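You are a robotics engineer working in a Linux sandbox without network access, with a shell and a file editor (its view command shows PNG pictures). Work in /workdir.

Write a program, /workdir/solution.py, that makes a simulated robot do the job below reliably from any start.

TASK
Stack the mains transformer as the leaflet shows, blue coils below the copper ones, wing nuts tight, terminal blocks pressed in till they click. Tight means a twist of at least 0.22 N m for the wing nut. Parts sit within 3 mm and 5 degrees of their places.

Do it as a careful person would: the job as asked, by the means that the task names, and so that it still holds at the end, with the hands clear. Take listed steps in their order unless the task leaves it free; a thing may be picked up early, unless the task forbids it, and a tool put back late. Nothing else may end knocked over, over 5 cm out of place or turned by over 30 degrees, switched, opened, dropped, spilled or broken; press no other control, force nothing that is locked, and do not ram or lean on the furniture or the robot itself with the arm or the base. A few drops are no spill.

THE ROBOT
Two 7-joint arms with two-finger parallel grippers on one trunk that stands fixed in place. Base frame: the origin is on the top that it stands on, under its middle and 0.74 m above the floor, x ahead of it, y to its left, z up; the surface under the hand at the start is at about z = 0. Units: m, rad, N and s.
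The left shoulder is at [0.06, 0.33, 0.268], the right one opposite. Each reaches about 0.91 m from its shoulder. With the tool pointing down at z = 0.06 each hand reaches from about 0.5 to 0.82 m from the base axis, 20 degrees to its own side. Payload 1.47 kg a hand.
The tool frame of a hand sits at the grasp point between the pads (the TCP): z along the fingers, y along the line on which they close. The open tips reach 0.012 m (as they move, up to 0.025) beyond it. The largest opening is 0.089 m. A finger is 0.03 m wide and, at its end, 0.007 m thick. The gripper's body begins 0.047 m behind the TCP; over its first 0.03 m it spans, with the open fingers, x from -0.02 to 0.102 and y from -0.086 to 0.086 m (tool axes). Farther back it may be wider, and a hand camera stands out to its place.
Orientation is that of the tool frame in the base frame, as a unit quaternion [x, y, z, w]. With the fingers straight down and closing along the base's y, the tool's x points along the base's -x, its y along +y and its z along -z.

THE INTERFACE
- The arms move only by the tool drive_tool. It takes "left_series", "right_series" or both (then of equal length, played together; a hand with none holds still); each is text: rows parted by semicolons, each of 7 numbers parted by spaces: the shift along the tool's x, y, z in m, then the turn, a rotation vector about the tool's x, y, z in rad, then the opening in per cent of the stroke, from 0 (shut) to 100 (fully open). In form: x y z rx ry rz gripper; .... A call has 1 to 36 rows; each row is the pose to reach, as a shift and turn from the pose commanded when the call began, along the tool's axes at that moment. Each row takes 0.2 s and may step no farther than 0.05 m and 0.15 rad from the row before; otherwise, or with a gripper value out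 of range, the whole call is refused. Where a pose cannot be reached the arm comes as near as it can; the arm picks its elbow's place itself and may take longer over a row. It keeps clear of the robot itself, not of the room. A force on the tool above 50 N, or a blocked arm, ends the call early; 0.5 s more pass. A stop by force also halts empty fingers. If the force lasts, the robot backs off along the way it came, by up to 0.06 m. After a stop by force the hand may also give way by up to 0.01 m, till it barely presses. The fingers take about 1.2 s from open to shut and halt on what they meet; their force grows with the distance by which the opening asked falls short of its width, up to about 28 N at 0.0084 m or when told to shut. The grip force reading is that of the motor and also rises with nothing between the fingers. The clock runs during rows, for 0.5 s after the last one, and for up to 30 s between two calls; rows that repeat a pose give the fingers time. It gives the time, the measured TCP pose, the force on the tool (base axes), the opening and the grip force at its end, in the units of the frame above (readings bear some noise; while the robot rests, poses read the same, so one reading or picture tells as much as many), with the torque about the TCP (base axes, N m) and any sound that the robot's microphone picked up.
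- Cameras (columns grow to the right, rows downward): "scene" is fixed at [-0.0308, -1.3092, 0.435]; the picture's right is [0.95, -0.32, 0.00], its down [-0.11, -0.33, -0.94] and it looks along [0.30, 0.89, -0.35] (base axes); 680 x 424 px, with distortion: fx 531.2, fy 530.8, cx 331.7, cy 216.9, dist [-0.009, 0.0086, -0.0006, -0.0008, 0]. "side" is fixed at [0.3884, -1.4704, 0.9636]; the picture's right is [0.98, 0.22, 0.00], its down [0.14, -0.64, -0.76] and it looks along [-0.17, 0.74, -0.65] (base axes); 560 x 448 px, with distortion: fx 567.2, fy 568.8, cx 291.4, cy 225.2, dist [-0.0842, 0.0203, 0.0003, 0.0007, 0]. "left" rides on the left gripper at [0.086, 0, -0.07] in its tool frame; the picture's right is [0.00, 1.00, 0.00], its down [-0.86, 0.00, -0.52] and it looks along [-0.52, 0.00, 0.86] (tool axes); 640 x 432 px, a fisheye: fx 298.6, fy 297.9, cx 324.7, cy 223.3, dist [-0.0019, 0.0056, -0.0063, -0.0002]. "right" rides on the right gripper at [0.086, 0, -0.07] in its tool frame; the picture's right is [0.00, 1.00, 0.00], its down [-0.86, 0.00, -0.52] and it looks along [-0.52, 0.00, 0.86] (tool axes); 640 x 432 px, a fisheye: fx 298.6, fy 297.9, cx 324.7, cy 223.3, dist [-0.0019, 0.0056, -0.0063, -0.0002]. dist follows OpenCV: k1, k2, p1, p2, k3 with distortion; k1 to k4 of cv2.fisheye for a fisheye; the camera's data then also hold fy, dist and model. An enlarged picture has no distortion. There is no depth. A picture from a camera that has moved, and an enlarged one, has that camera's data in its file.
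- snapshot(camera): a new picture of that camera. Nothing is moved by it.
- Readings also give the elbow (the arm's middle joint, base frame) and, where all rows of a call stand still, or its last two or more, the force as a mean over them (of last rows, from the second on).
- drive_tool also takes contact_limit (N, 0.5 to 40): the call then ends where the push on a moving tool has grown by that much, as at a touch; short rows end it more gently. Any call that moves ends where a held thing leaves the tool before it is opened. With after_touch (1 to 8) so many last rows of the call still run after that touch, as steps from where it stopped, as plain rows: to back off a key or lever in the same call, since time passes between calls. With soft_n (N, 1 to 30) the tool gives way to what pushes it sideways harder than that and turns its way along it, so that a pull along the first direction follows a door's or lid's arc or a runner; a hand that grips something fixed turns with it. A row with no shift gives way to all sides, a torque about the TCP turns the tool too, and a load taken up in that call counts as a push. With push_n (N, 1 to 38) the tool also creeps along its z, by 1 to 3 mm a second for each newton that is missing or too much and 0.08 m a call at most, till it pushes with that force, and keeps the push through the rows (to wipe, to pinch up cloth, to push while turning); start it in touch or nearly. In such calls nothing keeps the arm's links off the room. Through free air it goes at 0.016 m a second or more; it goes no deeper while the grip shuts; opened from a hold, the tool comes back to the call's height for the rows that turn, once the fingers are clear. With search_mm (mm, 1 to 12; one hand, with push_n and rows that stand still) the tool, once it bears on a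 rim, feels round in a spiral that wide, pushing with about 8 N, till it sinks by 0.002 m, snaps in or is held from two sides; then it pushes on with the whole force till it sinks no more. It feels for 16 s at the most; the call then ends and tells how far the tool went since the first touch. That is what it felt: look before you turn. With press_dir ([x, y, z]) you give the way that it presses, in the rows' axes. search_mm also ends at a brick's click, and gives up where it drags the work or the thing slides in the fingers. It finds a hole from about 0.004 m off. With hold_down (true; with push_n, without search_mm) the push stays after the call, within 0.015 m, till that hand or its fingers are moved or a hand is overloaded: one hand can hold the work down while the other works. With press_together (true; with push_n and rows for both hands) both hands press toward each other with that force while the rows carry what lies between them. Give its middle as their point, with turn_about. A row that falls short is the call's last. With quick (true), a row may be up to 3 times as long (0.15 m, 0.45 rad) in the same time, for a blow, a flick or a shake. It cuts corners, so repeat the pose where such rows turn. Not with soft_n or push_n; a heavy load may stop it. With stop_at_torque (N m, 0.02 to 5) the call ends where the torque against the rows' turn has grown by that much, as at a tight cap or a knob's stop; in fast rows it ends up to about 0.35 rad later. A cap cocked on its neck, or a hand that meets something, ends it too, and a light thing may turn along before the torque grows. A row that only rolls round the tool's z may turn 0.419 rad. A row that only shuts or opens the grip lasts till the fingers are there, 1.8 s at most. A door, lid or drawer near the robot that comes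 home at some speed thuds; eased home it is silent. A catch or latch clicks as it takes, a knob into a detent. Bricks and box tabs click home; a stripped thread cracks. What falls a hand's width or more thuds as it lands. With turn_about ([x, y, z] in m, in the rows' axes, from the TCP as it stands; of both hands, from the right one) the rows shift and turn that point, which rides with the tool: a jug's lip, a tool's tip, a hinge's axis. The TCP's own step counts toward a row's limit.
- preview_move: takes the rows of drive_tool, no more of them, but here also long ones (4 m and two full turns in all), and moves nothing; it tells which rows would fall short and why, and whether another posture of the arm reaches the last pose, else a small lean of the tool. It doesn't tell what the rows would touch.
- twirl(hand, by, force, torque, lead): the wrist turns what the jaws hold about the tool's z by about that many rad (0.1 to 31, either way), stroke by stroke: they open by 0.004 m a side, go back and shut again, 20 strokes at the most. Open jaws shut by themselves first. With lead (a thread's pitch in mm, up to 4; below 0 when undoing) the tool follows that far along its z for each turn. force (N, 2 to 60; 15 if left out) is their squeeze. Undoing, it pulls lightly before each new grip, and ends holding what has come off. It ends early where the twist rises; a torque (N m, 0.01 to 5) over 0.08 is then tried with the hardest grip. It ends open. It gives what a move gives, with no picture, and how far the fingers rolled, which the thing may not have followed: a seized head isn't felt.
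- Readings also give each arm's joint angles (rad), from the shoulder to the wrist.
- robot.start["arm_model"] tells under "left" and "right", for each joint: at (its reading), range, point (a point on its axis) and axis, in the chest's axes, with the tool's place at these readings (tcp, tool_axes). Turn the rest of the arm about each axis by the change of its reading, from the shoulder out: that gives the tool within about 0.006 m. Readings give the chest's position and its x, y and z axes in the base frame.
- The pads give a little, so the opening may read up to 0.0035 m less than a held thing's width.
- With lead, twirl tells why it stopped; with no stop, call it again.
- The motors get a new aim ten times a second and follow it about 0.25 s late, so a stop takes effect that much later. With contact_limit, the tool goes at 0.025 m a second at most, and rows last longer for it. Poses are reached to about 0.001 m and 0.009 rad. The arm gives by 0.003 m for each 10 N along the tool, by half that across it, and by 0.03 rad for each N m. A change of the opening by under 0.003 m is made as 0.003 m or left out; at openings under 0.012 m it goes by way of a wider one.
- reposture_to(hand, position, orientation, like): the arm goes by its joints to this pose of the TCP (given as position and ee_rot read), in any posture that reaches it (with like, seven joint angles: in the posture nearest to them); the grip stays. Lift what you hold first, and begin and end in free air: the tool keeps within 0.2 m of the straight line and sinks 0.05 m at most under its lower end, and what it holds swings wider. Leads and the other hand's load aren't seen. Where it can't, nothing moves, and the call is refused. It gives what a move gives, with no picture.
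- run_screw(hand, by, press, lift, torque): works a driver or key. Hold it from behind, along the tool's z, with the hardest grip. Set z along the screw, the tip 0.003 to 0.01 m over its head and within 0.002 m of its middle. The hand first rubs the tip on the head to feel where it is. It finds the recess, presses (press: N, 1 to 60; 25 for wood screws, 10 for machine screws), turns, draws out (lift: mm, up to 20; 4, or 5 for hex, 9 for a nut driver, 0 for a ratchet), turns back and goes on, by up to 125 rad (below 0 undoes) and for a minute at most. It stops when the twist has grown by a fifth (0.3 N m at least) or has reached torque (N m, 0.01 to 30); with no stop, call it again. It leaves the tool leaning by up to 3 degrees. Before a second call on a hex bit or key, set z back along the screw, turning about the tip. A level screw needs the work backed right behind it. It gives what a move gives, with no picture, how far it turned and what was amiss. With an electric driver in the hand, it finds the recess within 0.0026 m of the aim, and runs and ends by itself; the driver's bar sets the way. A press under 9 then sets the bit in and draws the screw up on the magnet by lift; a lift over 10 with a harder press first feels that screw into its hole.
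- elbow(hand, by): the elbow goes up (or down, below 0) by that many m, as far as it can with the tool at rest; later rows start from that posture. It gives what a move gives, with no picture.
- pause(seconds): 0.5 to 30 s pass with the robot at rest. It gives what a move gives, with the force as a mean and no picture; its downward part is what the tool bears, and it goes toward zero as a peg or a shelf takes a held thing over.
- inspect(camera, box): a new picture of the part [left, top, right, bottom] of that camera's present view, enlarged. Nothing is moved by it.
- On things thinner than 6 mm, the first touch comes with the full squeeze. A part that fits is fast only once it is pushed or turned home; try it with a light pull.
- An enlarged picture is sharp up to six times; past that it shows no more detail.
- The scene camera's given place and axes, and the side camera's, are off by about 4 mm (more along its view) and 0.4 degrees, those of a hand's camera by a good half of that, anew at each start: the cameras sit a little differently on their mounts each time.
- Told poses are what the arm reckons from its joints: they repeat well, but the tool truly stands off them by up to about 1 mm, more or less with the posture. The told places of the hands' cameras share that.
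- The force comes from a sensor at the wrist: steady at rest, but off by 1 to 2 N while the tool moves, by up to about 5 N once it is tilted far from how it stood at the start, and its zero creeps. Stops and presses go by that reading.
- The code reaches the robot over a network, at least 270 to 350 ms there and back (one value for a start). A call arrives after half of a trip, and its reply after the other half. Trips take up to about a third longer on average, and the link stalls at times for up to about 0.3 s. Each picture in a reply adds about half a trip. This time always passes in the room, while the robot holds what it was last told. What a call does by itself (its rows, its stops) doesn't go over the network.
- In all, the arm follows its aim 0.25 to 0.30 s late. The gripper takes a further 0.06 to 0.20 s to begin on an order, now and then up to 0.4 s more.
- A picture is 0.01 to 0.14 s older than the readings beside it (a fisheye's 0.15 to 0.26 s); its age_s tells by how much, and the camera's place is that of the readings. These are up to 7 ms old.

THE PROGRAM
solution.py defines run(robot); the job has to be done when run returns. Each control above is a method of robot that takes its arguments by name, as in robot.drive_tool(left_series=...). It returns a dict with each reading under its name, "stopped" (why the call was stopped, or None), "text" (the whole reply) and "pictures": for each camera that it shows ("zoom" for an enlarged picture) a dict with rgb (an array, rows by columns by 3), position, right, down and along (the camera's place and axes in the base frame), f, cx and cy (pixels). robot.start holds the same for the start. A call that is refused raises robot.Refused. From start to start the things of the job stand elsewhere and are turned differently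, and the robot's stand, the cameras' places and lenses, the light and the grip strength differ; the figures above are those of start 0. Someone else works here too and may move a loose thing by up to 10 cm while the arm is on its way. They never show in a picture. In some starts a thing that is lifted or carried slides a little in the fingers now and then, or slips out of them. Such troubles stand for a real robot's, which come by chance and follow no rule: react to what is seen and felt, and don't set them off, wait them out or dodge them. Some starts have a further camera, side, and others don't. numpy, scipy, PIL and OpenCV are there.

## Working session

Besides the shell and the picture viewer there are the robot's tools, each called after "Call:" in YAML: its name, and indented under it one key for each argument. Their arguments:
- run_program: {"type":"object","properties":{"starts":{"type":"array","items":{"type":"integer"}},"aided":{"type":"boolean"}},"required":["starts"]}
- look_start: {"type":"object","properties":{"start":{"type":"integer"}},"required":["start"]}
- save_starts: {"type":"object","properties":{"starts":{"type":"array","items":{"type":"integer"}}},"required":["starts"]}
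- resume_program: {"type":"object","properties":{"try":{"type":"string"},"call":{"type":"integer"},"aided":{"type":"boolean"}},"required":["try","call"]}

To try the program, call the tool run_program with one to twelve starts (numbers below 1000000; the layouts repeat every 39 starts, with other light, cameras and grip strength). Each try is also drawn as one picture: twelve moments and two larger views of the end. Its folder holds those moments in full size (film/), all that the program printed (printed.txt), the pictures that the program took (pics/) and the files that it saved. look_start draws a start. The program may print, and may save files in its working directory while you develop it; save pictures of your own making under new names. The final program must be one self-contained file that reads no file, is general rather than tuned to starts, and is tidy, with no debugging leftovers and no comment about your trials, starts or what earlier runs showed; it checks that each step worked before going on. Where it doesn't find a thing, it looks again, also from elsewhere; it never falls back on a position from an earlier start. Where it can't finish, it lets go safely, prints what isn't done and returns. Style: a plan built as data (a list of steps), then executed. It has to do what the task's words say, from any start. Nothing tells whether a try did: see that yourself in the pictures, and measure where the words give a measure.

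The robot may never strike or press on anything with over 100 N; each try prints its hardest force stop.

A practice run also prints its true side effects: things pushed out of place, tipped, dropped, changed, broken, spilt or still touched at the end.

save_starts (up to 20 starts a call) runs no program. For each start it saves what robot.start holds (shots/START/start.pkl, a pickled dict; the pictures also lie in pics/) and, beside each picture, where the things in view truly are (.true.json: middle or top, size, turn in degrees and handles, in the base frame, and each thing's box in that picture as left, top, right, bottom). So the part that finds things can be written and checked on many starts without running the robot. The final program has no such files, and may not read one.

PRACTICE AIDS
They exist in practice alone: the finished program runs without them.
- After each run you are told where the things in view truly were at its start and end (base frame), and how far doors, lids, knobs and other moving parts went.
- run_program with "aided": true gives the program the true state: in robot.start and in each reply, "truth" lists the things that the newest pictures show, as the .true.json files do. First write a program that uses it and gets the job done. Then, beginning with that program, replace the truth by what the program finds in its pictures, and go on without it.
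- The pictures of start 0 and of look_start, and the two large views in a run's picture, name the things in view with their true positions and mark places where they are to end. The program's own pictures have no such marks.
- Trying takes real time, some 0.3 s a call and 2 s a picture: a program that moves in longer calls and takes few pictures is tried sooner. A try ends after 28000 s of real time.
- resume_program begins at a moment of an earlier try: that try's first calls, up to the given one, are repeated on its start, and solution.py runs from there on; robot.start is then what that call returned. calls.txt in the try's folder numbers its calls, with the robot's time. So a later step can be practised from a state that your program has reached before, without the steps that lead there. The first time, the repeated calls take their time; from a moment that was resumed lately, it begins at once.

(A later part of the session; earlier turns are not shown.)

```bash
cd /workdir; cat src/c_vision.py src/d_arm.py
```

```text
# ---------------------------------------------------------------- pictures and model fitting

EDGE_FLOOR = 3.0                    # grey levels a pixel at which an edge counts by half
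ON_TOP = np.array([5 * MM, 5 * MM, 0.05 * MM, 0.001, 0.001, 0.2])
LOOSE = np.array([5 * MM, 5 * MM, 3 * MM, 0.2, 0.2, 0.2])
MOUNT_PLAY = np.array([2.5 * MM] * 3 + [0.004] * 3)


def sample(image, pixels):
    flat = pixels.reshape(-1, 2).astype(np.float32)
    padded = np.pad(flat, ((0, -len(flat) % 1024), (0, 0))).reshape(-1, 1024, 2)
    values = cv2.remap(image, padded, None, cv2.INTER_LINEAR)
    return values.reshape(-1, image.shape[2])[:len(flat)].reshape(*pixels.shape[:-1], -1)


def edge_field(image, blur):
    """Edge strength (0 to 1) times the cosine and sine of twice the edge's direction."""
    smooth = cv2.GaussianBlur(image, (0, 0), blur)
    gx, gy = (cv2.Sobel(smooth, cv2.CV_32F, *order) * (max(blur, 1.0) / 8) for order in ((1, 0), (0, 1)))
    xx, yy, xy = (gx * gx).mean(2), (gy * gy).mean(2), (gx * gy).mean(2)
    return np.dstack([yy - xx, -2 * xy]) / (xx + yy + EDGE_FLOOR ** 2)[..., None]


def doubled(directions):
    x, y = directions[..., 0], directions[..., 1]
    return np.stack([x * x - y * y, 2 * x * y], -1)


def colour_match(image, colour):
    """How well white-balanced pixels fit a named colour, from 0 to 1."""
    red, green, blue = np.moveaxis(np.log(image + 4), -1, 0)
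    warm, leafy = red - blue, green - (red + blue) / 2
    margin = {
        "red": lambda: np.minimum(red - green - 0.45, -leafy - 0.15),
        "blue": lambda: np.minimum(-warm - 0.6, blue - green - 0.35),
        "green": lambda: leafy - 0.3,
        "wood": lambda: np.minimum(warm - 0.25, leafy + 0.05),
        "brown": lambda: np.minimum(warm - 0.25, leafy + 0.12),
        "pale": lambda: np.minimum(0.35 - np.hypot(warm - 0.08, 2 * leafy), green - 4.75),
        "grey": lambda: 0.35 - np.hypot(warm, 2 * leafy),
    }[colour]()
    return np.clip(0.5 + margin / 0.2, 0, 1)


class Picture:
    """A picture of a hand's camera. The hand holds the correction of the camera's mount."""

    def __init__(self, data, hand):
        self.data, self.hand = data, hand
        self.tool, self.opening = hand.pose, hand.opening
        self.image = data["rgb"].astype(np.float32)
        axes = Rotation.from_matrix(np.stack([data["right"], data["down"], data["along"]], 1)).as_matrix()
        self.told_mount = inverse(self.tool) @ make_pose(axes, data["position"])
        self.cache = {}

    @property
    def camera(self):
        return self.tool @ self.hand.mount_error @ self.told_mount

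    def project(self, points):
        data = self.data
        local = to_local(self.camera, points)
        if data.get("model") == "fisheye":
            off_axis = np.maximum(np.hypot(local[..., 0], local[..., 1]), 1e-9)
            angle = np.minimum(np.arctan2(off_axis, local[..., 2]), 1.3)
            scale = angle * np.polyval([*data["dist"][::-1], 1], angle ** 2) / off_axis
        else:
            scale = 1 / np.maximum(local[..., 2], 1e-3)
        return local[..., :2] * scale[..., None] * (data["f"], data.get("fy", data["f"])) + (data["cx"], data["cy"])

    def inside(self, pixels):
        height, width = self.image.shape[:2]
        within = (pixels > 3).all(-1) & (pixels < (width - 4, height - 4)).all(-1)
        if self.data.get("model") == "fisheye":
            within &= np.linalg.norm(pixels - (self.data["cx"], self.data["cy"]), axis=-1) < self.data["f"]
        return within

    def footprint(self):
        """The part of the bench (x, y from and to) that the picture shows well."""
        ticks = np.arange(-0.4, 0.41, 0.02)
        points = np.array(list(itertools.product(ticks, ticks, [0.0]))) + self.camera[:3, 3] * (1, 1, 0)
        steep = unit(self.camera[:3, 3] - points)[:, 2] > 0.74
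        points = points[self.inside(self.project(points)) & steep, :2]
        return np.concatenate([points.min(0, initial=9), points.max(0, initial=-9)])

    def pixel_size(self, point):
        return np.linalg.norm(point - self.camera[:3, 3]) / self.data["f"]

    def directions(self, points, tangents):
        pixels = self.project(points)
        return pixels, unit(self.project(points + 1e-4 * tangents) - pixels)

    def filtered(self, function, blur):
        blur = 0.7 * 1.5 ** max(0, round(math.log(max(blur, 0.7) / 0.7, 1.5)))
        if (function, blur) not in self.cache:
            self.cache[function, blur] = function(self.image, blur)
        return self.cache[function, blur]

    def balanced(self, pixels):
        """Colours at the pixels, with the cast of the picture's grey parts taken out."""
        if "cast" not in self.cache:
            colours = self.image[::4, ::4].reshape(-1, 3) + 1
            grey = colours[(colours.max(1) < 1.35 * colours.min(1)) & (colours.min(1) > 40)]
            self.cache["cast"] = np.median(grey / grey.mean(1, keepdims=True), 0) if len(grey) > 500 else 1
        return (sample(self.image, pixels) / self.cache["cast"]).astype(np.float32)

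    def unhidden(self, points, others):
        eye = self.camera[:3, 3]
        free = self.inside(self.project(points))
        hiders = [(thing.shape.solids, self.tool @ self.hand.in_hand if thing is self.hand.load else thing.pose)
                  for thing in others]
        for solids, pose in [(hand_solids(self.opening), self.tool), *hiders]:
            free &= ~hidden_by(solids, to_local(pose, eye), to_local(pose, points), -0.8 * MM)
        return free

    def shows(self, thing, others):
        """Whether the thing is in plain view, and not far off."""
        points = to_world(thing.pose, thing.shape.edges[:, :3])
        steep = unit(self.camera[:3, 3] - thing.pose[:3, 3])[2] > 0.74
        return steep and self.unhidden(points, [other for other in others if other.shape.edges.size]).mean() > 0.7

    def explained(self, things):
        """A mask of the pixels that the hand and the things take up; of a board, only its rim."""
        mask = np.zeros(self.image.shape[:2], np.uint8)
        grid = np.array(list(itertools.product((-1, -0.5, 0, 0.5, 1), repeat=3)))
        solids = [(hand_solids(self.opening), self.tool)]
        for thing in things:
            if thing.kind == "board":
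                rim = self.project(to_world(thing.pose, thing.shape.edges[:, :3]))
                for column, row in np.clip(rim, -99, 999).astype(int).tolist():
                    cv2.circle(mask, (column, row), 3, 1, -1)
            elif thing.kind not in ("pedestal", "blocks"):
                solids.append((thing.shape.solids, thing.pose))
        for solid, pose in [(solid, pose) for group, pose in solids for solid in group]:
            points = to_world(pose, solid[:3] + grid * (solid[3:6] + 2 * MM))
            points = points[(points[:, 2] > -5 * MM) & (points[:, 2] < self.camera[2, 3] - 0.02)]
            if len(points):
                cv2.fillConvexPoly(mask, cv2.convexHull(np.clip(self.project(points), -999, 1999).astype(np.int32)), 1)
        return mask[..., None].astype(np.float32)

    def visible_edges(self, shape, pose, others):
        eye = to_local(pose, self.camera[:3, 3])
        edges = shape.outline(eye)
        edges = edges[~hidden_by(shape.solids, eye, edges[:, :3], 0.45 * MM)]
        return edges[self.unhidden(to_world(pose, edges[:, :3]), others)]


def blurred(image, blur):
    return cv2.GaussianBlur(image, (0, 0), blur)


def nearest_edges(picture, points, tangents, reach):
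    """For each model sample: the edge found across it, the way across, and whether there is one."""
    pixels, along = picture.directions(points, tangents)
    across = along[:, ::-1] * (-1, 1)
    span = max(1.5, reach / picture.pixel_size(points.mean(0)))
    step = max(0.5, span / 8)
    offsets = np.arange(-math.ceil(span / step) - 2, math.ceil(span / step) + 3) * step
    grid = (pixels[:, None, None] + offsets[:, None, None] * across[:, None, None]
            + np.arange(-2, 3)[:, None] * max(1.0, step) * along[:, None, None])
    profile = sample(picture.filtered(blurred, step), grid).mean(2)
    slope = np.sqrt(((profile[:, 2:] - profile[:, :-2]) ** 2).mean(2))
    before, peak, after = slope[:, :-2], slope[:, 1:-1], slope[:, 2:]
    offsets = offsets[2:-2]
    merit = ((peak >= before) & (peak > after)) * peak / (peak + 12) * np.exp(-0.7 * (offsets / span) ** 2)
    best = (np.arange(len(points)), merit.argmax(1))
    fine = 0.5 * (before - after)[best] / np.minimum((before - 2 * peak + after)[best], -1e-6)
    found = (merit[best] > 0) & (peak[best] > 2.0)
    return pixels + across * (offsets[best[1]] + step * np.clip(fine, -1, 1))[:, None], across, found


def edge_equations(picture, shape, pose, others, reach):
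    """Distances (m) from the model's edges to the seen ones, their points, and their gradients."""
    edges = picture.visible_edges(shape, pose, others)
    if len(edges) < 6:
        return np.zeros(0), np.zeros((0, 3)), np.zeros((0, 3))
    points = to_world(pose, edges[:, :3])
    seen, across, found = nearest_edges(picture, points, edges[:, 3:] @ pose[:3, :3].T, reach)
    pixels = picture.project(points)
    gradient = np.stack([((picture.project(points + 1e-5 * e) - pixels) * across).sum(1) for e in np.eye(3)], 1) / 1e-5
    scale = np.linalg.norm(gradient, axis=1)
    return (((seen - pixels) * across).sum(1) / scale)[found], points[found], (gradient / scale[:, None])[found]


def twist_rows(frame, points, gradient):
    local = gradient @ frame[:3, :3]
    return np.hstack([local, np.cross(to_local(frame, points), local)])


def refine(shape, pose, pictures, others, play=ON_TOP, axes=np.eye(3), reach=2 * MM, calibrate=False):
    """Moves the model onto the pictures' edges, within play along axes; may fit the mount too."""
    start = make_pose(axes, pose[:3, 3])
    hand = pictures[0].hand
    play = np.concatenate([play, MOUNT_PLAY if calibrate else np.full(6, 1e-9)])
    twist = np.concatenate([np.zeros(6), to_twist(hand.mount_error) if calibrate else np.zeros(6)])
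    body = inverse(start) @ pose
    for stage in np.repeat(np.geomspace(reach, min(reach, 0.45 * MM), 4), 2):
        normal, pull = np.diag(play ** -2.0), -twist * play ** -2.0
        for picture in pictures:
            miss, points, gradient = edge_equations(picture, shape, pose, others, stage)
            rows = np.hstack([twist_rows(make_pose(axes, pose[:3, 3]), points, gradient),
                              -twist_rows(picture.tool, points, gradient)])
            noise = max(stage / 3, 0.4 * picture.pixel_size(pose[:3, 3]))
            weights = 0.25 / (noise ** 2 + miss ** 2)
            normal += rows.T @ (rows * weights[:, None])
            pull += rows.T @ (miss * weights)
        twist += play * np.linalg.solve(normal * np.outer(play, play), pull * play)
        pose = start @ from_twist(twist[:6]) @ body
        if calibrate:
            hand.mount_error = from_twist(twist[6:])
    return pose


def support(shape, pose, pictures, others):
    """How much of the model's visible outline the pictures bear out, from 0 to 1."""
    votes = []
    for picture in pictures:
        edges = picture.visible_edges(shape, pose, others)
        if len(edges):
            pixels, along = picture.directions(to_world(pose, edges[:, :3]), edges[:, 3:] @ pose[:3, :3].T)
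            strengths = picture.filtered(edge_field, 0.2 * MM / picture.pixel_size(pose[:3, 3]))
            votes += list((sample(strengths, pixels) * doubled(along)).sum(1))
    return float(np.sum(votes) / max(len(votes), 30))


def sweep(shape, pose, pictures, others, spans, step, axes=np.eye(3)):
    """The best pose on a grid that runs over spans (three shifts, three turns) along axes."""
    steps = [step] * 3 + [min(1.2 * step / shape.radius, 0.12)] * 3
    ticks = [np.arange(-round(span / s), round(span / s) + 1) * s for span, s in zip(spans, steps)]
    shifts = np.array(list(itertools.product(*ticks[:3]))) @ axes.T
    best = (-1.0, pose)
    for angles in itertools.product(*ticks[3:]):
        turned = make_pose(Rotation.from_rotvec(axes @ angles).as_matrix() @ pose[:3, :3], pose[:3, 3])
        total, count = np.zeros(len(shifts)), 0
        for picture in pictures:
            edges = picture.visible_edges(shape, turned, others)
            edges = edges[::1 + len(edges) // 150]
            if len(edges):
                points = to_world(turned, edges[:, :3])
                along = picture.directions(points, edges[:, 3:] @ turned[:3, :3].T)[1]
                strengths = picture.filtered(edge_field, 0.4 * step / picture.pixel_size(pose[:3, 3]))
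                total += (sample(strengths, picture.project(points + shifts[:, None])) * doubled(along)).sum((1, 2))
                count += len(edges)
        scores = total / max(count, 30)
        if scores.max() > best[0]:
            best = (scores.max(), shift(*shifts[scores.argmax()]) @ turned)
    return best[1]


def face_colour(shape, lying, pose, pictures, others):
    """How well the colour of the thing's upper face fits."""
    points = to_world(pose @ inverse(lying.pose), np.c_[lying.face, np.full(len(lying.face), lying.level)])
    votes = [vote for picture in pictures for vote in
             colour_match(picture.balanced(picture.project(points)), shape.colour)[picture.unhidden(points, others)]]
    return float(np.mean(votes)) if votes else 0.0


def face_template(shape, lying, heading, cell):
    """The upper face's edges and colour as a correlation kernel."""
    pose = turn(Z, heading) @ lying.pose
    eye = to_local(pose, np.array([0.0, 1e-3, 5.0]))
    edges = shape.outline(eye)
    edges = edges[~hidden_by(shape.solids, eye, edges[:, :3], 0.45 * MM)]
    points, tangents = to_world(pose, edges[:, :3]), edges[:, 3:] @ pose[:3, :3].T
    level = (abs(points[:, 2] - lying.level) < 2.5 * MM) & (abs(tangents[:, 2]) < 0.5)
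    half = math.ceil(np.linalg.norm(points[level, :2], axis=1).max() / cell) + 1
    kernel = np.zeros((2 * half + 1, 2 * half + 1, 3), np.float32)
    columns, rows = np.rint(points[level, :2] / cell + half).astype(int).T
    np.add.at(kernel[..., :2], (rows, columns), doubled(unit(tangents[level, :2])) / level.sum())
    columns, rows = np.rint(lying.face @ turn(Z, heading)[:2, :2].T / cell + half).astype(int).T
    np.add.at(kernel[..., 2], (rows, columns), 0.5 / len(rows))
    return kernel


def detect(kind, lying, floor, picture, area, others, count):
    """Likely poses of a kind lying on a floor, from its upper face; area is x, y from and to."""
    shape = SHAPES[kind]
    cell = float(np.clip(shape.radius / 25, 1.4 * MM, 3 * MM))
    margin = shape.radius + 2 * cell
    xs, ys = (np.arange(area[k] - margin, area[k + 2] + margin, cell) for k in (X, Y))
    plane = np.dstack([*np.meshgrid(xs, ys), np.full((len(ys), len(xs)), floor + lying.level)])
    pixels = picture.project(plane)
    view = blurred(picture.balanced(pixels), 0.5)
    layers = np.dstack([edge_field(view, 1.0), colour_match(view, shape.colour) - 1])
    layers[..., :2] *= 1 - sample(picture.explained(others), pixels)
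    layers = np.where(picture.inside(pixels)[..., None], layers, (0, 0, -1)).astype(np.float32)
    best, headings = np.full(plane.shape[:2], -1.0), np.zeros(plane.shape[:2])
    for heading in np.arange(0, lying.period + 1e-6, min(2.2 * cell / shape.radius, 0.2)):
        kernel = face_template(shape, lying, heading, cell)
        scores = np.pad(cv2.matchTemplate(layers, kernel, cv2.TM_CCORR), len(kernel) // 2, constant_values=-1)
        headings[scores > best] = heading
        best = np.maximum(best, scores)
    best[(plane[..., :2] < area[:2]).any(2) | (plane[..., :2] > area[2:]).any(2)] = -1
    poses = []
    while len(poses) < count and best.max() > 0.15:
        peak = np.unravel_index(best.argmax(), best.shape)
        best[np.linalg.norm(plane - plane[peak], axis=2) < max(0.012, 0.3 * shape.radius)] = -1
        pose = shift(*plane[peak][:2], floor) @ turn(Z, headings[peak]) @ lying.pose
        if all(distance_to(t.shape.solids, to_local(t.pose, pose[:3, 3])) > -1 * MM for t in others):
            poses.append(pose)
    return poses


# ---------------------------------------------------------------- arms and hands

STROKE = 0.0887
ROW_SHIFT, ROW_TURN, ROWS_A_CALL = 0.045, 0.135, 36
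JOINT_MARGIN = 0.08
FAR = 30 * MM


def polar(poses, base):
    """Radius and bearing from an arm's base, height, bearing less heading, and lean."""
    x, y = poses[..., 0, 3] - base[0], poses[..., 1, 3] - base[1]
    bearing = np.arctan2(y, x)
    twist = wrapped(bearing - heading_of(poses))
    return np.stack([np.hypot(x, y), bearing, poses[..., 2, 3], twist, lean_of(poses)], -1)


def heading_of(poses):
    return np.arctan2(poses[..., 0, 1], -poses[..., 1, 1])


def lean_of(poses):
    return np.arctan2(poses[..., 2, 0], -poses[..., 2, 2])


def from_polar(place, base):
    radius, bearing, height, twist, lean = place
    position = (base[0] + radius * math.cos(bearing), base[1] + radius * math.sin(bearing), height)
    return tool_pose(position, bearing - twist, lean)


class Arm:
    """The joints of one arm, to judge beforehand which poses it reaches in comfort."""

    def __init__(self, model, chest):
        axes, points = np.array(model["axis"]) @ chest[:3, :3].T, to_world(chest, np.array(model["point"]))
        self.at, self.base, self.hand_side = np.array(model["at"]), points[0], round(axes[0, 2])
        self.low, self.high = (np.array(model["range"]) + (JOINT_MARGIN, -JOINT_MARGIN)).T
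        self.tool = chest @ make_pose(np.transpose(model["tool_axes"]), model["tcp"])
        self.axes, self.points = np.c_[axes, np.zeros(7)], np.c_[points, np.ones(7)]
        self.screws = np.zeros((7, 4, 4))
        self.screws[:, :3, :3] = np.cross(np.eye(3), axes[:, None])
        self.screws[:, :3, 3] = np.cross(points, axes)

    def forward(self, joints):
        """Tool poses, and each joint's axis and a point on it."""
        frames, axes, points = np.tile(np.eye(4), (len(joints), 1, 1)), [], []
        for k, screw in enumerate(self.screws):
            axes.append(frames[:, :3] @ self.axes[k])
            points.append(frames[:, :3] @ self.points[k])
            angle = (joints[:, k] - self.at[k])[:, None, None]
            frames = frames @ (np.eye(4) + np.sin(angle) * screw + (1 - np.cos(angle)) * (screw @ screw))
        return frames @ self.tool, np.stack(axes, 1), np.stack(points, 1)

    def solve(self, poses):
        """Joint angles for the poses, and a cost that grows near the limits (inf: out of reach)."""
        place = polar(poses @ shift(z=-0.25), self.base)
        joints = np.tile([0.0, 0.2, 0.0, 2.0, 0.0, 1.0, 0.0], (len(poses), 1))
        joints[:, 0], joints[:, 6] = self.hand_side * place[:, 1], self.hand_side * place[:, 3]
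        freedom = np.array([1, 1, 0.25, 1, 1, 1, 1])
        for _ in range(24):
            tools, axes, points = self.forward(joints)
            turns = Rotation.from_matrix(poses[:, :3, :3] @ tools[:, :3, :3].swapaxes(1, 2)).as_rotvec()
            miss = np.c_[poses[:, :3, 3] - tools[:, :3, 3], 0.3 * turns]
            rates = np.dstack([np.cross(axes, tools[:, None, :3, 3] - points), 0.3 * axes]) * freedom[:, None]
            step = (rates @ np.linalg.solve(rates.swapaxes(1, 2) @ rates + 2e-4 * np.eye(6), miss[..., None]))[..., 0]
            step /= np.maximum(1, abs(step).max(1, keepdims=True) / 0.35)
            joints = np.clip(joints + step * freedom, self.low, self.high)
        room = np.minimum(joints - self.low, self.high - joints).min(1)
        stretch = np.linalg.norm(points[:, 5] - self.base, axis=1)
        cost = (0.6 * np.clip(1 - room / 0.3, 0, 1) + np.clip((stretch - 0.6) / 0.04, 0, 2)
                + 0.3 * abs(joints[:, 2]) + 0.2 * joints[:, 4] ** 2 + 0.03 * joints[:, 6] ** 2)
        return joints, np.where((np.linalg.norm(miss, axis=1) < 1.5 * MM) & (stretch < 0.643), cost, np.inf)

    def link_balls(self, joints):
        """Balls (x, y, z, radius) round the wrist and forearm."""
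        points = self.forward(joints)[2]
        shares = np.array([0.0, 0.25, 0.5])[:, None]
        middles = points[:, None, 5] * (1 - shares) + points[:, None, 3] * shares
        return np.dstack([middles, np.full(middles.shape[:2], 0.065)])


def tip_balls(opening):
    """Balls (x, y, z, radius) that fill the finger tips, in the tool frame."""
    y, tip = opening / 2 / MM, tip_reach(opening) / MM
    half = [(x, y + out, tip - 1.2, 1.2) for x in (-14.3, -7, 0, 7, 14.3) for out in (1.2, 5.8)]
    half += [(x, y + 3.5, tip - back, 3.5) for x in (-12, -4, 4, 12) for back in (6, 13)]
    return np.vstack([half, np.multiply(half, (1, -1, 1, 1))]) * MM


def hand_balls(opening):
    """Balls that fill fingers, body and camera."""
    y, tip = opening / 2 / MM, tip_reach(opening) / MM
    half = [(x, y + 3.5, tip - back, 3.5) for x in (-12, 12) for back in (22, 31, 40)]
    half += [(x, y + 7, tip - back, 7) for x in (-4, 4) for back in (21, 32, 43)]
    half += [(x, y + out, tip - back, 13) for x in (-3, 3) for out, back in ((12, 53), (24, 65), (36, 79))]
    half += [(0, 11, -65, 20), (0, 32, -65, 20), (0, 26, -95, 28), (0, 15, -140, 40),
             (-42, 10, -105, 16), (-42, 10, -122, 16)]
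    middle = [(93, 0, -83, 25), (50, 0, -122, 12), (64, 0, -112, 12), (78, 0, -103, 12),
              (0, 0, -190, 52), (0, 0, -240, 55)]
    return np.vstack([tip_balls(opening), np.vstack([half, np.multiply(half, (1, -1, 1, 1)), middle]) * MM])


def load_balls(shape):
    """Balls that fill a carried part, in its own frame."""
    half = (abs(shape.solids[:, :3]) + shape.solids[:, 3:6]).max(0)
    radius = max(half.min(), 7 * MM)
    ticks = [np.linspace(-1, 1, math.ceil(h / radius)) * max(h - radius, 0) for h in half]
    return np.array([(*middle, 1.3 * radius) for middle in itertools.product(*ticks)])


def moved_balls(poses, balls):
    middles = balls[..., :3] @ poses[..., :3, :3].swapaxes(-1, -2) + poses[..., None, :3, 3]
    return np.concatenate([middles, np.broadcast_to(balls[..., 3:], (*middles.shape[:-1], 1))], -1)


def clearance(balls, things, above=-np.inf, below=np.inf):
    """The least distance, up to FAR, of each set of balls from the solids whose tops lie in a range."""
    gaps = np.full(balls.shape[:-1], FAR)
    for thing in things:
        solids = thing.shape.solids
        tops = to_world(thing.pose, solids[:, :3])[:, 2] + solids[:, 3:6] @ abs(thing.pose[2, :3])
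        solids = solids[(tops > above) & (tops <= below)]
        if len(solids):
            local = to_local(thing.pose, balls[..., :3])
            reach = balls[..., 3:] + FAR
            near = ((local > (solids[:, :3] - solids[:, 3:6]).min(0) - reach)
                    & (local < (solids[:, :3] + solids[:, 3:6]).max(0) + reach)).all(-1)
            gaps[near] = np.minimum(gaps[near], distance_to(solids, local[near]) - balls[near][:, 3])
    return gaps.min(-1)


def between(start, end, shift_step=ROW_SHIFT, turn_step=ROW_TURN):
    """Evenly spaced poses after start up to end."""
    twist = to_twist(inverse(start) @ end)
    count = max(1, math.ceil(np.linalg.norm(twist[:3]) / shift_step - 1e-6),
                math.ceil(np.linalg.norm(twist[3:]) / turn_step - 1e-6))
    return [start @ from_twist(twist * k / count) for k in range(1, count + 1)]


class Hand:
    """One arm with its gripper and camera.

    Rows count from the commanded pose, which the robot does not tell and reaches with some
    scatter. It is kept as aim: the sum of the rows, drawn toward the readings.
    """

    def __init__(self, robot, name):
        self.robot, self.name = robot, name
        start = robot.start
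        self.arm = Arm(start["arm_model"][name], make_pose(np.transpose(start["chest axes"]), start["chest position"]))
        self.mount_error, self.calibrated = np.eye(4), False
        self.load, self.in_hand, self.held_width, self.heard = None, None, 0.0, ""
        self.read(start)
        self.asked = self.opening
        self.lens = Picture(start["pictures"][name], self)

    def read(self, reply, aim=None, trust=0.35):
        self.pose = make_pose(Rotation.from_quat(reply[self.name + "_ee_rot"]).as_matrix(),
                              reply[self.name + "_position"])
        self.aim = self.pose if aim is None else aim @ from_twist(trust * to_twist(inverse(aim) @ self.pose))
        self.opening = reply[self.name + "_opening"]
        self.joints = np.array(reply[self.name + "_joint angles"])
        self.force = np.array(reply[self.name + "_ft_force"])
        self.torque = np.array(reply[self.name + "_wrist_torque"])
        self.heard += " ".join(str(value) for key, value in reply.items() if "sound" in key)
        if self.load:
            self.load.pose = self.pose @ self.in_hand

    def series(self, poses):
        share = float(np.clip(100 * self.asked / STROKE, 0, 100))
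        rows = np.array([to_twist(inverse(self.aim) @ pose) for pose in poses])
        for before, row in zip(rows, rows[1:]):
            if np.linalg.norm(row[3:] - before[3:]) > math.pi:
                row[3:] -= 2 * math.pi * unit(row[3:])
        return {self.name + "_series": ";".join(" ".join(f"{v:.5f}" for v in (*row, share)) for row in rows)}

    def drive(self, rows, trust=0.35, **options):
        """Plays the poses as rows, and tells why the robot stopped early, if it did."""
        reply = self.robot.drive_tool(**self.series(rows), **options)
        short = any("out of reach" in key for key in reply)
        self.read(reply, None if short or reply["stopped"] or "push_n" in options else rows[-1], trust)
        if self.load and self.opening < self.held_width - 5 * MM:
            raise Slipped(f"the {self.load.kind} slipped from the fingers")
        if short:
            raise Trouble(f"the {self.name} arm fell short")
        return reply["stopped"]

    def follow(self, poses):
        """Moves through free air along the poses."""
        rows = [row for a, b in zip([self.aim, *poses], poses) for row in between(a, b)]
        while rows:
            rows = between(self.aim, rows[0])[:-1] + rows + rows[-1:] * (len(rows) < ROWS_A_CALL)
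            stopped = self.drive(rows[:ROWS_A_CALL], 0.35 if len(rows) < 5 else 0.8)
            if stopped:
                raise Trouble(f"the {self.name} hand was stopped: {stopped}")
            rows = rows[ROWS_A_CALL:]

    def lower(self, pose, limit, step):
        """Comes straight down to the pose until the push grows by limit; tells how far above it that was."""
        top = raised(pose, self.aim[2, 3] - pose[2, 3])
        rows = between(self.aim, top, 1 * MM, 0.02) + between(top, pose, max(step, (top - pose)[2, 3] / 24))
        stopped = self.drive(rows[-ROWS_A_CALL:], 0.1, contact_limit=limit)
        short = self.pose[2, 3] - pose[2, 3]
        if stopped and gap_between(self.pose, pose) < 1.5 * MM:
            self.aim = raised(pose, short)
        return short

    def sink(self, pose, limit, step):
        """Lowers again after each touch, for as long as that gains ground."""
        before, short = np.inf, self.lower(pose, limit, step)
        while 1.5 * MM < short < before - 0.6 * MM:
            before, short = short, self.lower(pose, limit, step)
        return short

    def rise(self, height):
        self.follow([raised(self.aim, height)])

    def roll(self, axis, angle, step, descent=0.0, **options):
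        """Turns clockwise about the upright through the point axis, sinking by descent."""
        shares = np.linspace(0, 1, 1 + min(math.ceil(abs(angle) / step), ROWS_A_CALL))[1:]
        return self.drive([shift(*axis[:2], -descent * share) @ turn(Z, -angle * share) @ shift(*-axis[:2]) @ self.aim
                           for share in shares], **options)

    def would_reach(self, poses):
        poses = poses[::-1][::1 + len(poses) // ROWS_A_CALL][::-1]
        return "fall short" not in self.robot.preview_move(**self.series(poses))["text"]

    def set_fingers(self, opening):
        self.asked = min(opening, STROKE)
        self.drive([self.aim] * 2, 0.0)

    def snapshot(self):
        return Picture(self.robot.snapshot(camera=self.name)["pictures"][self.name], self)

    def zoom(self, point, size):
        """An enlarged picture that spans size at the point."""
        point = to_world(self.lens.tool @ inverse(self.pose), point)
        height, width = self.lens.image.shape[:2]
        half = int(np.clip(size / 2 / self.lens.pixel_size(point), 45, 170))
        column, row = np.clip(self.lens.project(point), half, (width - half, height - half)).astype(int).tolist()
        box_asked = [column - half, row - half, column + half, row + half]
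        return Picture(self.robot.inspect(camera=self.name, box=box_asked)["pictures"]["zoom"], self)

    def balls(self):
        """Balls round the hand and what it carries, in the tool frame."""
        own = hand_balls(max(self.opening, self.asked))
        return np.vstack([own, moved_balls(self.in_hand, load_balls(self.load.shape))]) if self.load else own
```

```bash
cd /workdir; cat src/e_bench.py src/f_planner.py
```

```text
# ---------------------------------------------------------------- what lies on the bench

# Kind, how many there are, and the height of what it is laid out on.
KIT = [("board", 1, 0), ("bar", 1, 12), ("spacer", 4, 17), ("blue coil", 2, 0), ("copper coil", 2, 0),
       ("sleeve", 2, 10), ("washer", 2, 18), ("yoke", 1, 0), ("terminal", 2, 0), ("nut", 2, 0)]
LAID_OUT_AT = {kind: height * MM for kind, _, height in KIT}
BENCH_HALF_WIDTH = 0.56
FOUND_SUPPORT, FOUND_COLOUR = 0.33, 0.45


def overlap(one, other):
    return np.concatenate([np.maximum(one[:2], other[:2]), np.minimum(one[2:], other[2:])])


def square_about(pose, half):
    return np.concatenate([pose[:2, 3] - half, pose[:2, 3] + half])


def distinct(things):
    """The things by falling score, less those that lie within a better one."""
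    kept = []
    for thing in sorted(things, key=lambda thing: -thing.score):
        if all(gap_between(thing.pose, other.pose) > min(thing.shape.radius, 20 * MM) for other in kept):
            kept.append(thing)
    return kept


class Bench:
    """The things that have been found, and where."""

    def __init__(self):
        self.things = [Thing("robot", np.eye(4))]
        self.fitted = []
        self.room = Thing("room", np.eye(4))
        self.area = np.array([-0.05, -1.05, 0.7, 0.7])

    def of_kind(self, kind):
        return [thing for thing in self.things if thing.kind == kind]

    def loose(self, kind):
        return [thing for thing in self.of_kind(kind) if thing not in self.fitted]

    def besides(self, *left_out):
        return [thing for thing in self.things if thing not in left_out]

    def obstacles(self, hand, *left_out):
        return self.besides(*left_out) + [self.room, Thing("parked arm", shift(hand.arm.base[0], -hand.arm.base[1]))]

    def floor_under(self, point):
        """The height of the highest low top of a holder under the point."""
        column = np.array([(point[0], point[1], z) for z in np.arange(40, -1, -1) * MM])
        gaps = np.min([distance_to(thing.shape.solids, to_local(thing.pose, column))
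                       for thing in self.things if not thing.shape.grips], 0)
        return float(column[gaps < 0.5 * MM, 2].max(initial=0.0))

    def judged(self, kind, pose, picture):
        pose = refine(SHAPES[kind], pose, [picture], self.things, reach=3 * MM)
        return Thing(kind, pose, support(SHAPES[kind], pose, [picture], self.things))

    def candidates(self, kind, lying, floor, picture, area):
        """Things of the kind that the picture bears out, lying on the floor or on a holder above it."""
        shape, eye = SHAPES[kind], picture.camera[:3, 3]
        for pose in detect(kind, lying, floor, picture, area, self.things, 8):
            rise = self.floor_under(pose[:3, 3]) if shape.grips and not floor else 0
            pose = shift(*(eye - pose[:3, 3]) * rise / (eye[2] - pose[2, 3])) @ pose
            if face_colour(shape, lying, pose, [picture], self.things) > FOUND_COLOUR / 2:
                thing = self.judged(kind, pose, picture)
                if thing.score > FOUND_SUPPORT and face_colour(shape, lying, thing.pose, [picture],
                                                               self.things) > FOUND_COLOUR:
                    yield thing

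    def find(self, kind, count, pictures, area, ways):
        """Adds the likeliest things of the kind; ways are pairs of a rest and a floor."""
        found = []
        for picture in pictures if count else []:
            seen = overlap(overlap(area, picture.footprint()), picture.camera[1, 3] + np.array([-9, -0.22, 9, 0.22]))
            if min(seen[2:] - seen[:2]) > 0.02:
                found += [thing for way in ways for thing in self.candidates(kind, *way, picture, seen)]
        found = distinct(found)[:count + 4]
        for thing in found:
            views = [self.judged(kind, thing.pose, picture).score for picture in pictures
                     if picture.shows(thing, self.things)]
            thing.score = float(np.mean([thing.score, *views]))
        found = [thing for thing in distinct(found)[:count] if thing.score > FOUND_SUPPORT]
        self.things += found
        return found

    def find_core(self, pictures):
        if not self.find("core", 1, pictures, self.area, [(SHAPES["core"].rests[0], 0.0)]):
            return False
        self.core = self.of_kind("core")[0]
        middle = self.core.pose[1, 3]
        self.room.pose = shift(y=middle)
        self.area[1::2] = middle - BENCH_HALF_WIDTH, middle + BENCH_HALF_WIDTH
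        shape = SHAPES["leaflet"]
        near = [picture for picture in pictures if abs(picture.camera[1, 3] - middle) < 0.45]
        pose = sweep(shape, shift(0.54, middle) @ shape.rests[0].pose, near, [], (0.06, 0.25, 0, 0, 0, 0.14), 6 * MM)
        self.things.append(Thing("leaflet", refine(shape, pose, near, [], ON_TOP, reach=8 * MM)))
        return True

    def find_kit(self, pictures):
        for kind, count, _ in KIT:
            shape = SHAPES[kind]
            for thing in self.find(kind, count - len(self.of_kind(kind)), pictures, self.area,
                                   [(shape.rests[0], LAID_OUT_AT[kind])]):
                if shape.holder:
                    self.things.append(Thing(shape.holder, raised(thing.pose, -thing.pose[2, 3])))
            for board in self.of_kind("board"):
                if sum(to_local(board.pose, washer.pose[:3, 3])[1] for washer in self.of_kind("washer")) > 0:
                    board.pose = board.pose @ turn(Z, math.pi)

    def free_spots(self, thing, near):
        """Bare places on the bench for the thing, spread out, the best first."""
        xs, ys = np.arange(0.14, 0.52, 0.02), np.arange(self.area[1] + 0.1, self.area[3] - 0.1, 0.02)
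        points = np.array(list(itertools.product(xs, ys, [5 * MM])))
        room = np.min([distance_to(t.shape.solids, to_local(t.pose, points)) for t in self.besides(thing)], 0)
        room -= thing.shape.radius
        cost = np.linalg.norm(points[:, :2] - near, axis=1) + 5 * np.clip(0.06 - room, 0, None)
        cost[room < 15 * MM] = np.inf
        while np.isfinite(cost.min()):
            best = points[cost.argmin()]
            cost[np.linalg.norm(points - best, axis=1) < 0.09] = np.inf
            yield shift(best[0], best[1])


# ---------------------------------------------------------------- choosing grips and routes

LEANS = (math.radians(-32), math.radians(62))
FINGER_ROOM, LET_GO_ROOM = 6 * MM, 3 * MM       # between a pad and the part, going in and coming out
PAD_HALF_WIDTH, TIP_CLEAR = 15.5 * MM, 0.7 * MM
LOOK_HEIGHT = 70 * MM
EXTRA_LEG, GOOD_ROUTE = 1.5, 2.0


@dataclass(eq=False)
class Grip:
    tool: np.ndarray        # in the part's frame
    width: float
    cost: float


@dataclass(eq=False)
class Seat:
    """Where a part is to go. It is lowered the last rise over or into the holder."""
    pose: np.ndarray        # in the frame of the holder, or of the base if there is none
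    holder: Thing = None
    rise: float = 0.0
    max_lean: float = LEANS[1]

    @property
    def place(self):
        return self.holder.pose @ self.pose if self.holder else self.pose


@dataclass(eq=False)
class Leg:
    hand: Hand
    grip: Grip
    seat: Seat
    last: bool


def undersides(shape, standing=False):
    """The shape's resting poses, one for each side that it can lie on."""
    poses = [lying.pose @ same for lying in shape.rests if lying.stands or not standing for same in shape.alike]
    return list({tuple(np.round(pose[2], 4) + 0.0): pose for pose in poses[::-1]}.values())


def best_cover(patch, floors):
    """Where the middle of the pads' tip goes (tool x, z) to cover the patch best, clear of the floors."""
    tips = np.dstack(np.meshgrid(np.arange(-16, 16.1, 1), np.arange(-8, 16.1, 0.25))).reshape(-1, 2) * MM
    tips += patch.mean(0)
    for down, depth in floors:
        tips = tips[tips @ down + PAD_HALF_WIDTH * abs(down[0]) <= depth + 1e-6]
    if not len(tips):
        return None, 0.0
    offset = patch - tips[:, None]
    inside = np.minimum(PAD_HALF_WIDTH - abs(offset[..., 0]), -offset[..., 1])
    cover = np.clip(inside / (3.5 * MM), 0, 1).mean(1)
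    best = np.argmax(cover - 2 * abs(tips[:, 0] - patch[:, 0].mean()) - tips[:, 1])
    return tips[best], float(cover[best])


@functools.cache
def grips_of(kind):
    """All ways to hold a part with the closing axis level and the tips clear of what it lies on."""
    shape, grips = SHAPES[kind], {}
    sides = undersides(shape)
    for (axis, width, patch), sign, angle in itertools.product(shape.grips, (1, -1), np.arange(24) * math.pi / 12):
        ahead = np.eye(3)[Z if abs(axis[Z]) < 0.5 else Y]
        frame = make_pose(np.stack([np.cross(sign * axis, ahead), sign * axis, ahead], 1), (0, 0, 0)) @ turn(Y, angle)
        floors = [(-(side @ frame)[2, ::2], side[2, 3]) for side in sides
                  if abs((side @ frame)[2, 1]) < 0.01 and LEANS[0] < lean_of(side @ frame) < LEANS[1]]
        for dips in itertools.product({-TIP_CLEAR, shape.dip or -TIP_CLEAR}, repeat=len(floors)) if floors else []:
            tip, cover = best_cover(to_local(frame, patch)[:, ::2],
                                    [(down, depth + dip) for (down, depth), dip in zip(floors, dips)])
            if cover > 0.12:
                tool = frame @ shift(tip[0], 0, tip[1] - tip_reach(width))
                balls = moved_balls(tool, hand_balls(width + 2 * FINGER_ROOM))
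                if clearance(balls, [Thing(kind, np.eye(4))]) > 2 * MM:
                    grips[np.round(tool, 5).tobytes()] = Grip(tool, width, 2.5 * (1 - cover))
    return list(grips.values())


class Planner:
    """Finds the hand, the grip and the stops by which a part gets to its seat."""

    def __init__(self, bench, hands):
        self.bench, self.hands = bench, hands
        self.failed = []        # tool poses that a hand did not reach after all

    def tool_costs(self, hand, tools, width, thing, floor, rise, placing):
        """What speaks against working at the tool poses, coming down from above (inf: impossible)."""
        joints, costs = hand.arm.solve(tools)
        for other, tool in self.failed:
            if other is hand:
                costs[np.linalg.norm((tools - tool)[:, :3] * (0.2, 0.2, 0.2, 1), axis=(1, 2)) < 0.04] = np.inf
        good = np.flatnonzero(np.isfinite(costs))
        if len(good):
            tools, top = tools[good], rise + (LOOK_HEIGHT / 2 if placing else LOOK_HEIGHT)
            obstacles = self.bench.obstacles(hand, thing)
            room = LET_GO_ROOM if placing else FINGER_ROOM
            balls = moved_balls(tools, np.vstack([tip_balls(width), hand_balls(width + 2 * room)]))
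            balls = np.hstack([balls, hand.arm.link_balls(joints[good])]) + (0, 0, thing.shape.dip * placing, 0)
            under = clearance(balls, obstacles, below=floor + 1.5 * MM)
            beside = np.min([clearance(balls + (0, 0, height, 0), obstacles, above=floor + 1.5 * MM)
                             for height in np.linspace(0, top, 2 + int(top / 0.025))], 0)
            costs[good] += (0.5 * hand.arm.solve(raised(tools, top))[1] + 1.2 * abs(lean_of(tools))
                            + np.clip(1 - beside / (12 * MM), 0, 1))
            costs[good[(under < -0.6 * MM) | (beside < 1.5 * MM)]] = np.inf
        return costs

    def costs(self, thing, poses, placing, rise=0.0, max_lean=LEANS[1]):
        """Costs by pose, hand and grip of taking the thing from, or putting it in, each of the poses."""
        grips = grips_of(thing.kind)
        widths = np.array([grip.width for grip in grips])
        tools = np.array(poses)[:, None] @ np.array([grip.tool for grip in grips])
        leans = lean_of(tools)
        usable = (abs(tools[..., 2, 1]) < 0.3) & (leans > LEANS[0] - 0.1) & (abs(leans) < max_lean + 0.03)
        floor = min(pose[2, 3] - thing.shape.solids[0, 3:6] @ abs(pose[2, :3])
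                    + thing.shape.solids[0, :3] @ pose[2, :3] for pose in poses)
        costs = np.full((len(self.hands), *usable.shape), np.inf)
        for width in set(widths[usable.any(0)]):
            chosen = usable & (widths == width)
            _, first, back = np.unique(np.round(tools[chosen] + 1e-7, 4), axis=0, return_index=True, return_inverse=True)
            for k, hand in enumerate(self.hands):
                costs[k, chosen] = self.tool_costs(hand, tools[chosen][first], width, thing, floor, rise,
                                                   placing)[back.ravel()]
        return costs.swapaxes(0, 1) + [grip.cost / 2 for grip in grips]

    def stops(self, thing, seat):
        """Groups of seats in which the thing could wait for another grip, the likeliest first."""
        for board in self.bench.of_kind("board") if thing.kind == "terminal" else []:
            for side in (1, -1):
                slot = shift(0, side * 35 * MM, BOARD_TOP + 8 * MM)
                if clearance(np.r_[(board.pose @ slot)[:3, 3], 0.02][None], self.bench.besides(board, thing)) > 0:
                    yield [Seat(slot @ turn(Z, angle), board, 7 * MM) for angle in (0, math.pi)]
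        halfway = (thing.pose[:2, 3] + 2 * seat.place[:2, 3]) / 3
        for spot in itertools.islice(self.bench.free_spots(thing, halfway), 12):
            yield [Seat(spot @ turn(Z, k * math.pi / 6) @ side) for side in undersides(thing.shape, True)
                   for k in range(12)]

    def leg(self, thing, costs, seat, last):
        hand, grip = np.unravel_index(costs.argmin(), costs.shape)
        return Leg(self.hands[hand], grips_of(thing.kind)[grip], seat, last)

    def first_leg(self, thing, seat):
        """The first leg of the cheapest route, of up to three legs, from where the thing is to the seat."""
        start = self.costs(thing, [thing.pose], False)[0]
        seats = [replace(seat, pose=seat.pose @ same) for same in thing.shape.alike]
        ends = self.costs(thing, [each.place for each in seats], True, seat.rise, seat.max_lean)
        direct = (start + ends).min((1, 2))
        best, leg = direct.min(), self.leg(thing, start + ends[direct.argmin()], seats[direct.argmin()], True)
        firsts, lasts = [], []
        for count, group in enumerate(self.stops(thing, seat)):
            if best < GOOD_ROUTE + 1.5 * count or np.isinf(start).all() or np.isinf(ends).all():
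                break
            poses = [stop.place for stop in group]
            for stop, put, take in zip(group, self.costs(thing, poses, True, group[0].rise),
                                       self.costs(thing, poses, False)):
                firsts.append(((start + put).min() + EXTRA_LEG, stop, start + put, take))
                lasts.append(((take + ends.min(0)).min(), stop, put))
            firsts, lasts = ([entry for entry in entries if np.isfinite(entry[0])] for entries in (firsts, lasts))
            for there, stop, costs, take in sorted(firsts, key=lambda entry: entry[0])[:60]:
                onward = min([(take + ends.min(0)).min()]
                             + [(take + put).min() + EXTRA_LEG + rest_cost
                                for rest_cost, _, put in sorted(lasts, key=lambda entry: entry[0])[:30]])
                if there + onward < best:
                    best, leg = there + onward, self.leg(thing, costs, stop, False)
        if np.isinf(best):
            raise Trouble(f"no hand can bring the {thing.kind} to its place")
        leg.cost = best
        return leg

    def path(self, hand, end):
        """A swing round the arm's base to the end pose, high enough above all things."""
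        base, balls = hand.arm.base, hand.balls()
        obstacles = self.bench.obstacles(hand, hand.load)
        first, last = polar(hand.pose, base), polar(end, base)
        if abs(first[3]) > 2 and first[3] * hand.arm.hand_side * hand.joints[6] < 0:
            first[3] -= math.copysign(2 * math.pi, first[3])
        change = abs(last - first)
        count = 2 + int(max(change[0] / 0.03, change[1] * max(first[0], last[0]) / 0.03, *(change[3:] / 0.12)))
        shares = np.linspace(0, 1, count)
        paths = []
        for bulge in (0.0, -0.08, 0.08, -0.16, 0.16, -0.28):
            places = first + shares[:, None] * (last - first)
            places[:, 0] += bulge * np.sin(math.pi * shares) ** 0.5
            poses = np.array([from_polar(place, base) for place in places])
            spread = moved_balls(poses, balls)
            lowest = (spread[..., 2] - spread[..., 3]).min(1)
            lifts = np.maximum(0.12 - lowest, 0) if count > 3 else np.zeros(count)
            margins = np.clip(np.minimum(shares, 1 - shares) * count * 6 * MM, 1 * MM, 18 * MM)
            for _ in range(16):
                spread = moved_balls(np.array([raised(*pair) for pair in zip(poses, lifts)]), balls)
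                blocked = clearance(spread, obstacles) < margins
                lifts += 0.02 * blocked
                if not blocked.any():
                    break
            heights = np.pad(places[:, 2] + lifts, 1, mode="edge")
            poses[:, 2, 3] = np.max([heights[:-2], heights[1:-1], heights[2:]], 0)
            joints, costs = hand.arm.solve(poses[1:])
            if not blocked.any() and clearance(hand.arm.link_balls(joints), obstacles[:-1]).min() > 0:
                paths.append((min(costs.max(), 9) + 10 * lifts.max() + 2 * abs(bulge), [*poses, end]))
                if paths[-1][0] < 1.2:
                    break
        for _, poses in sorted(paths, key=lambda entry: entry[0]):
            if hand.would_reach(poses):
                return poses
        return None
```

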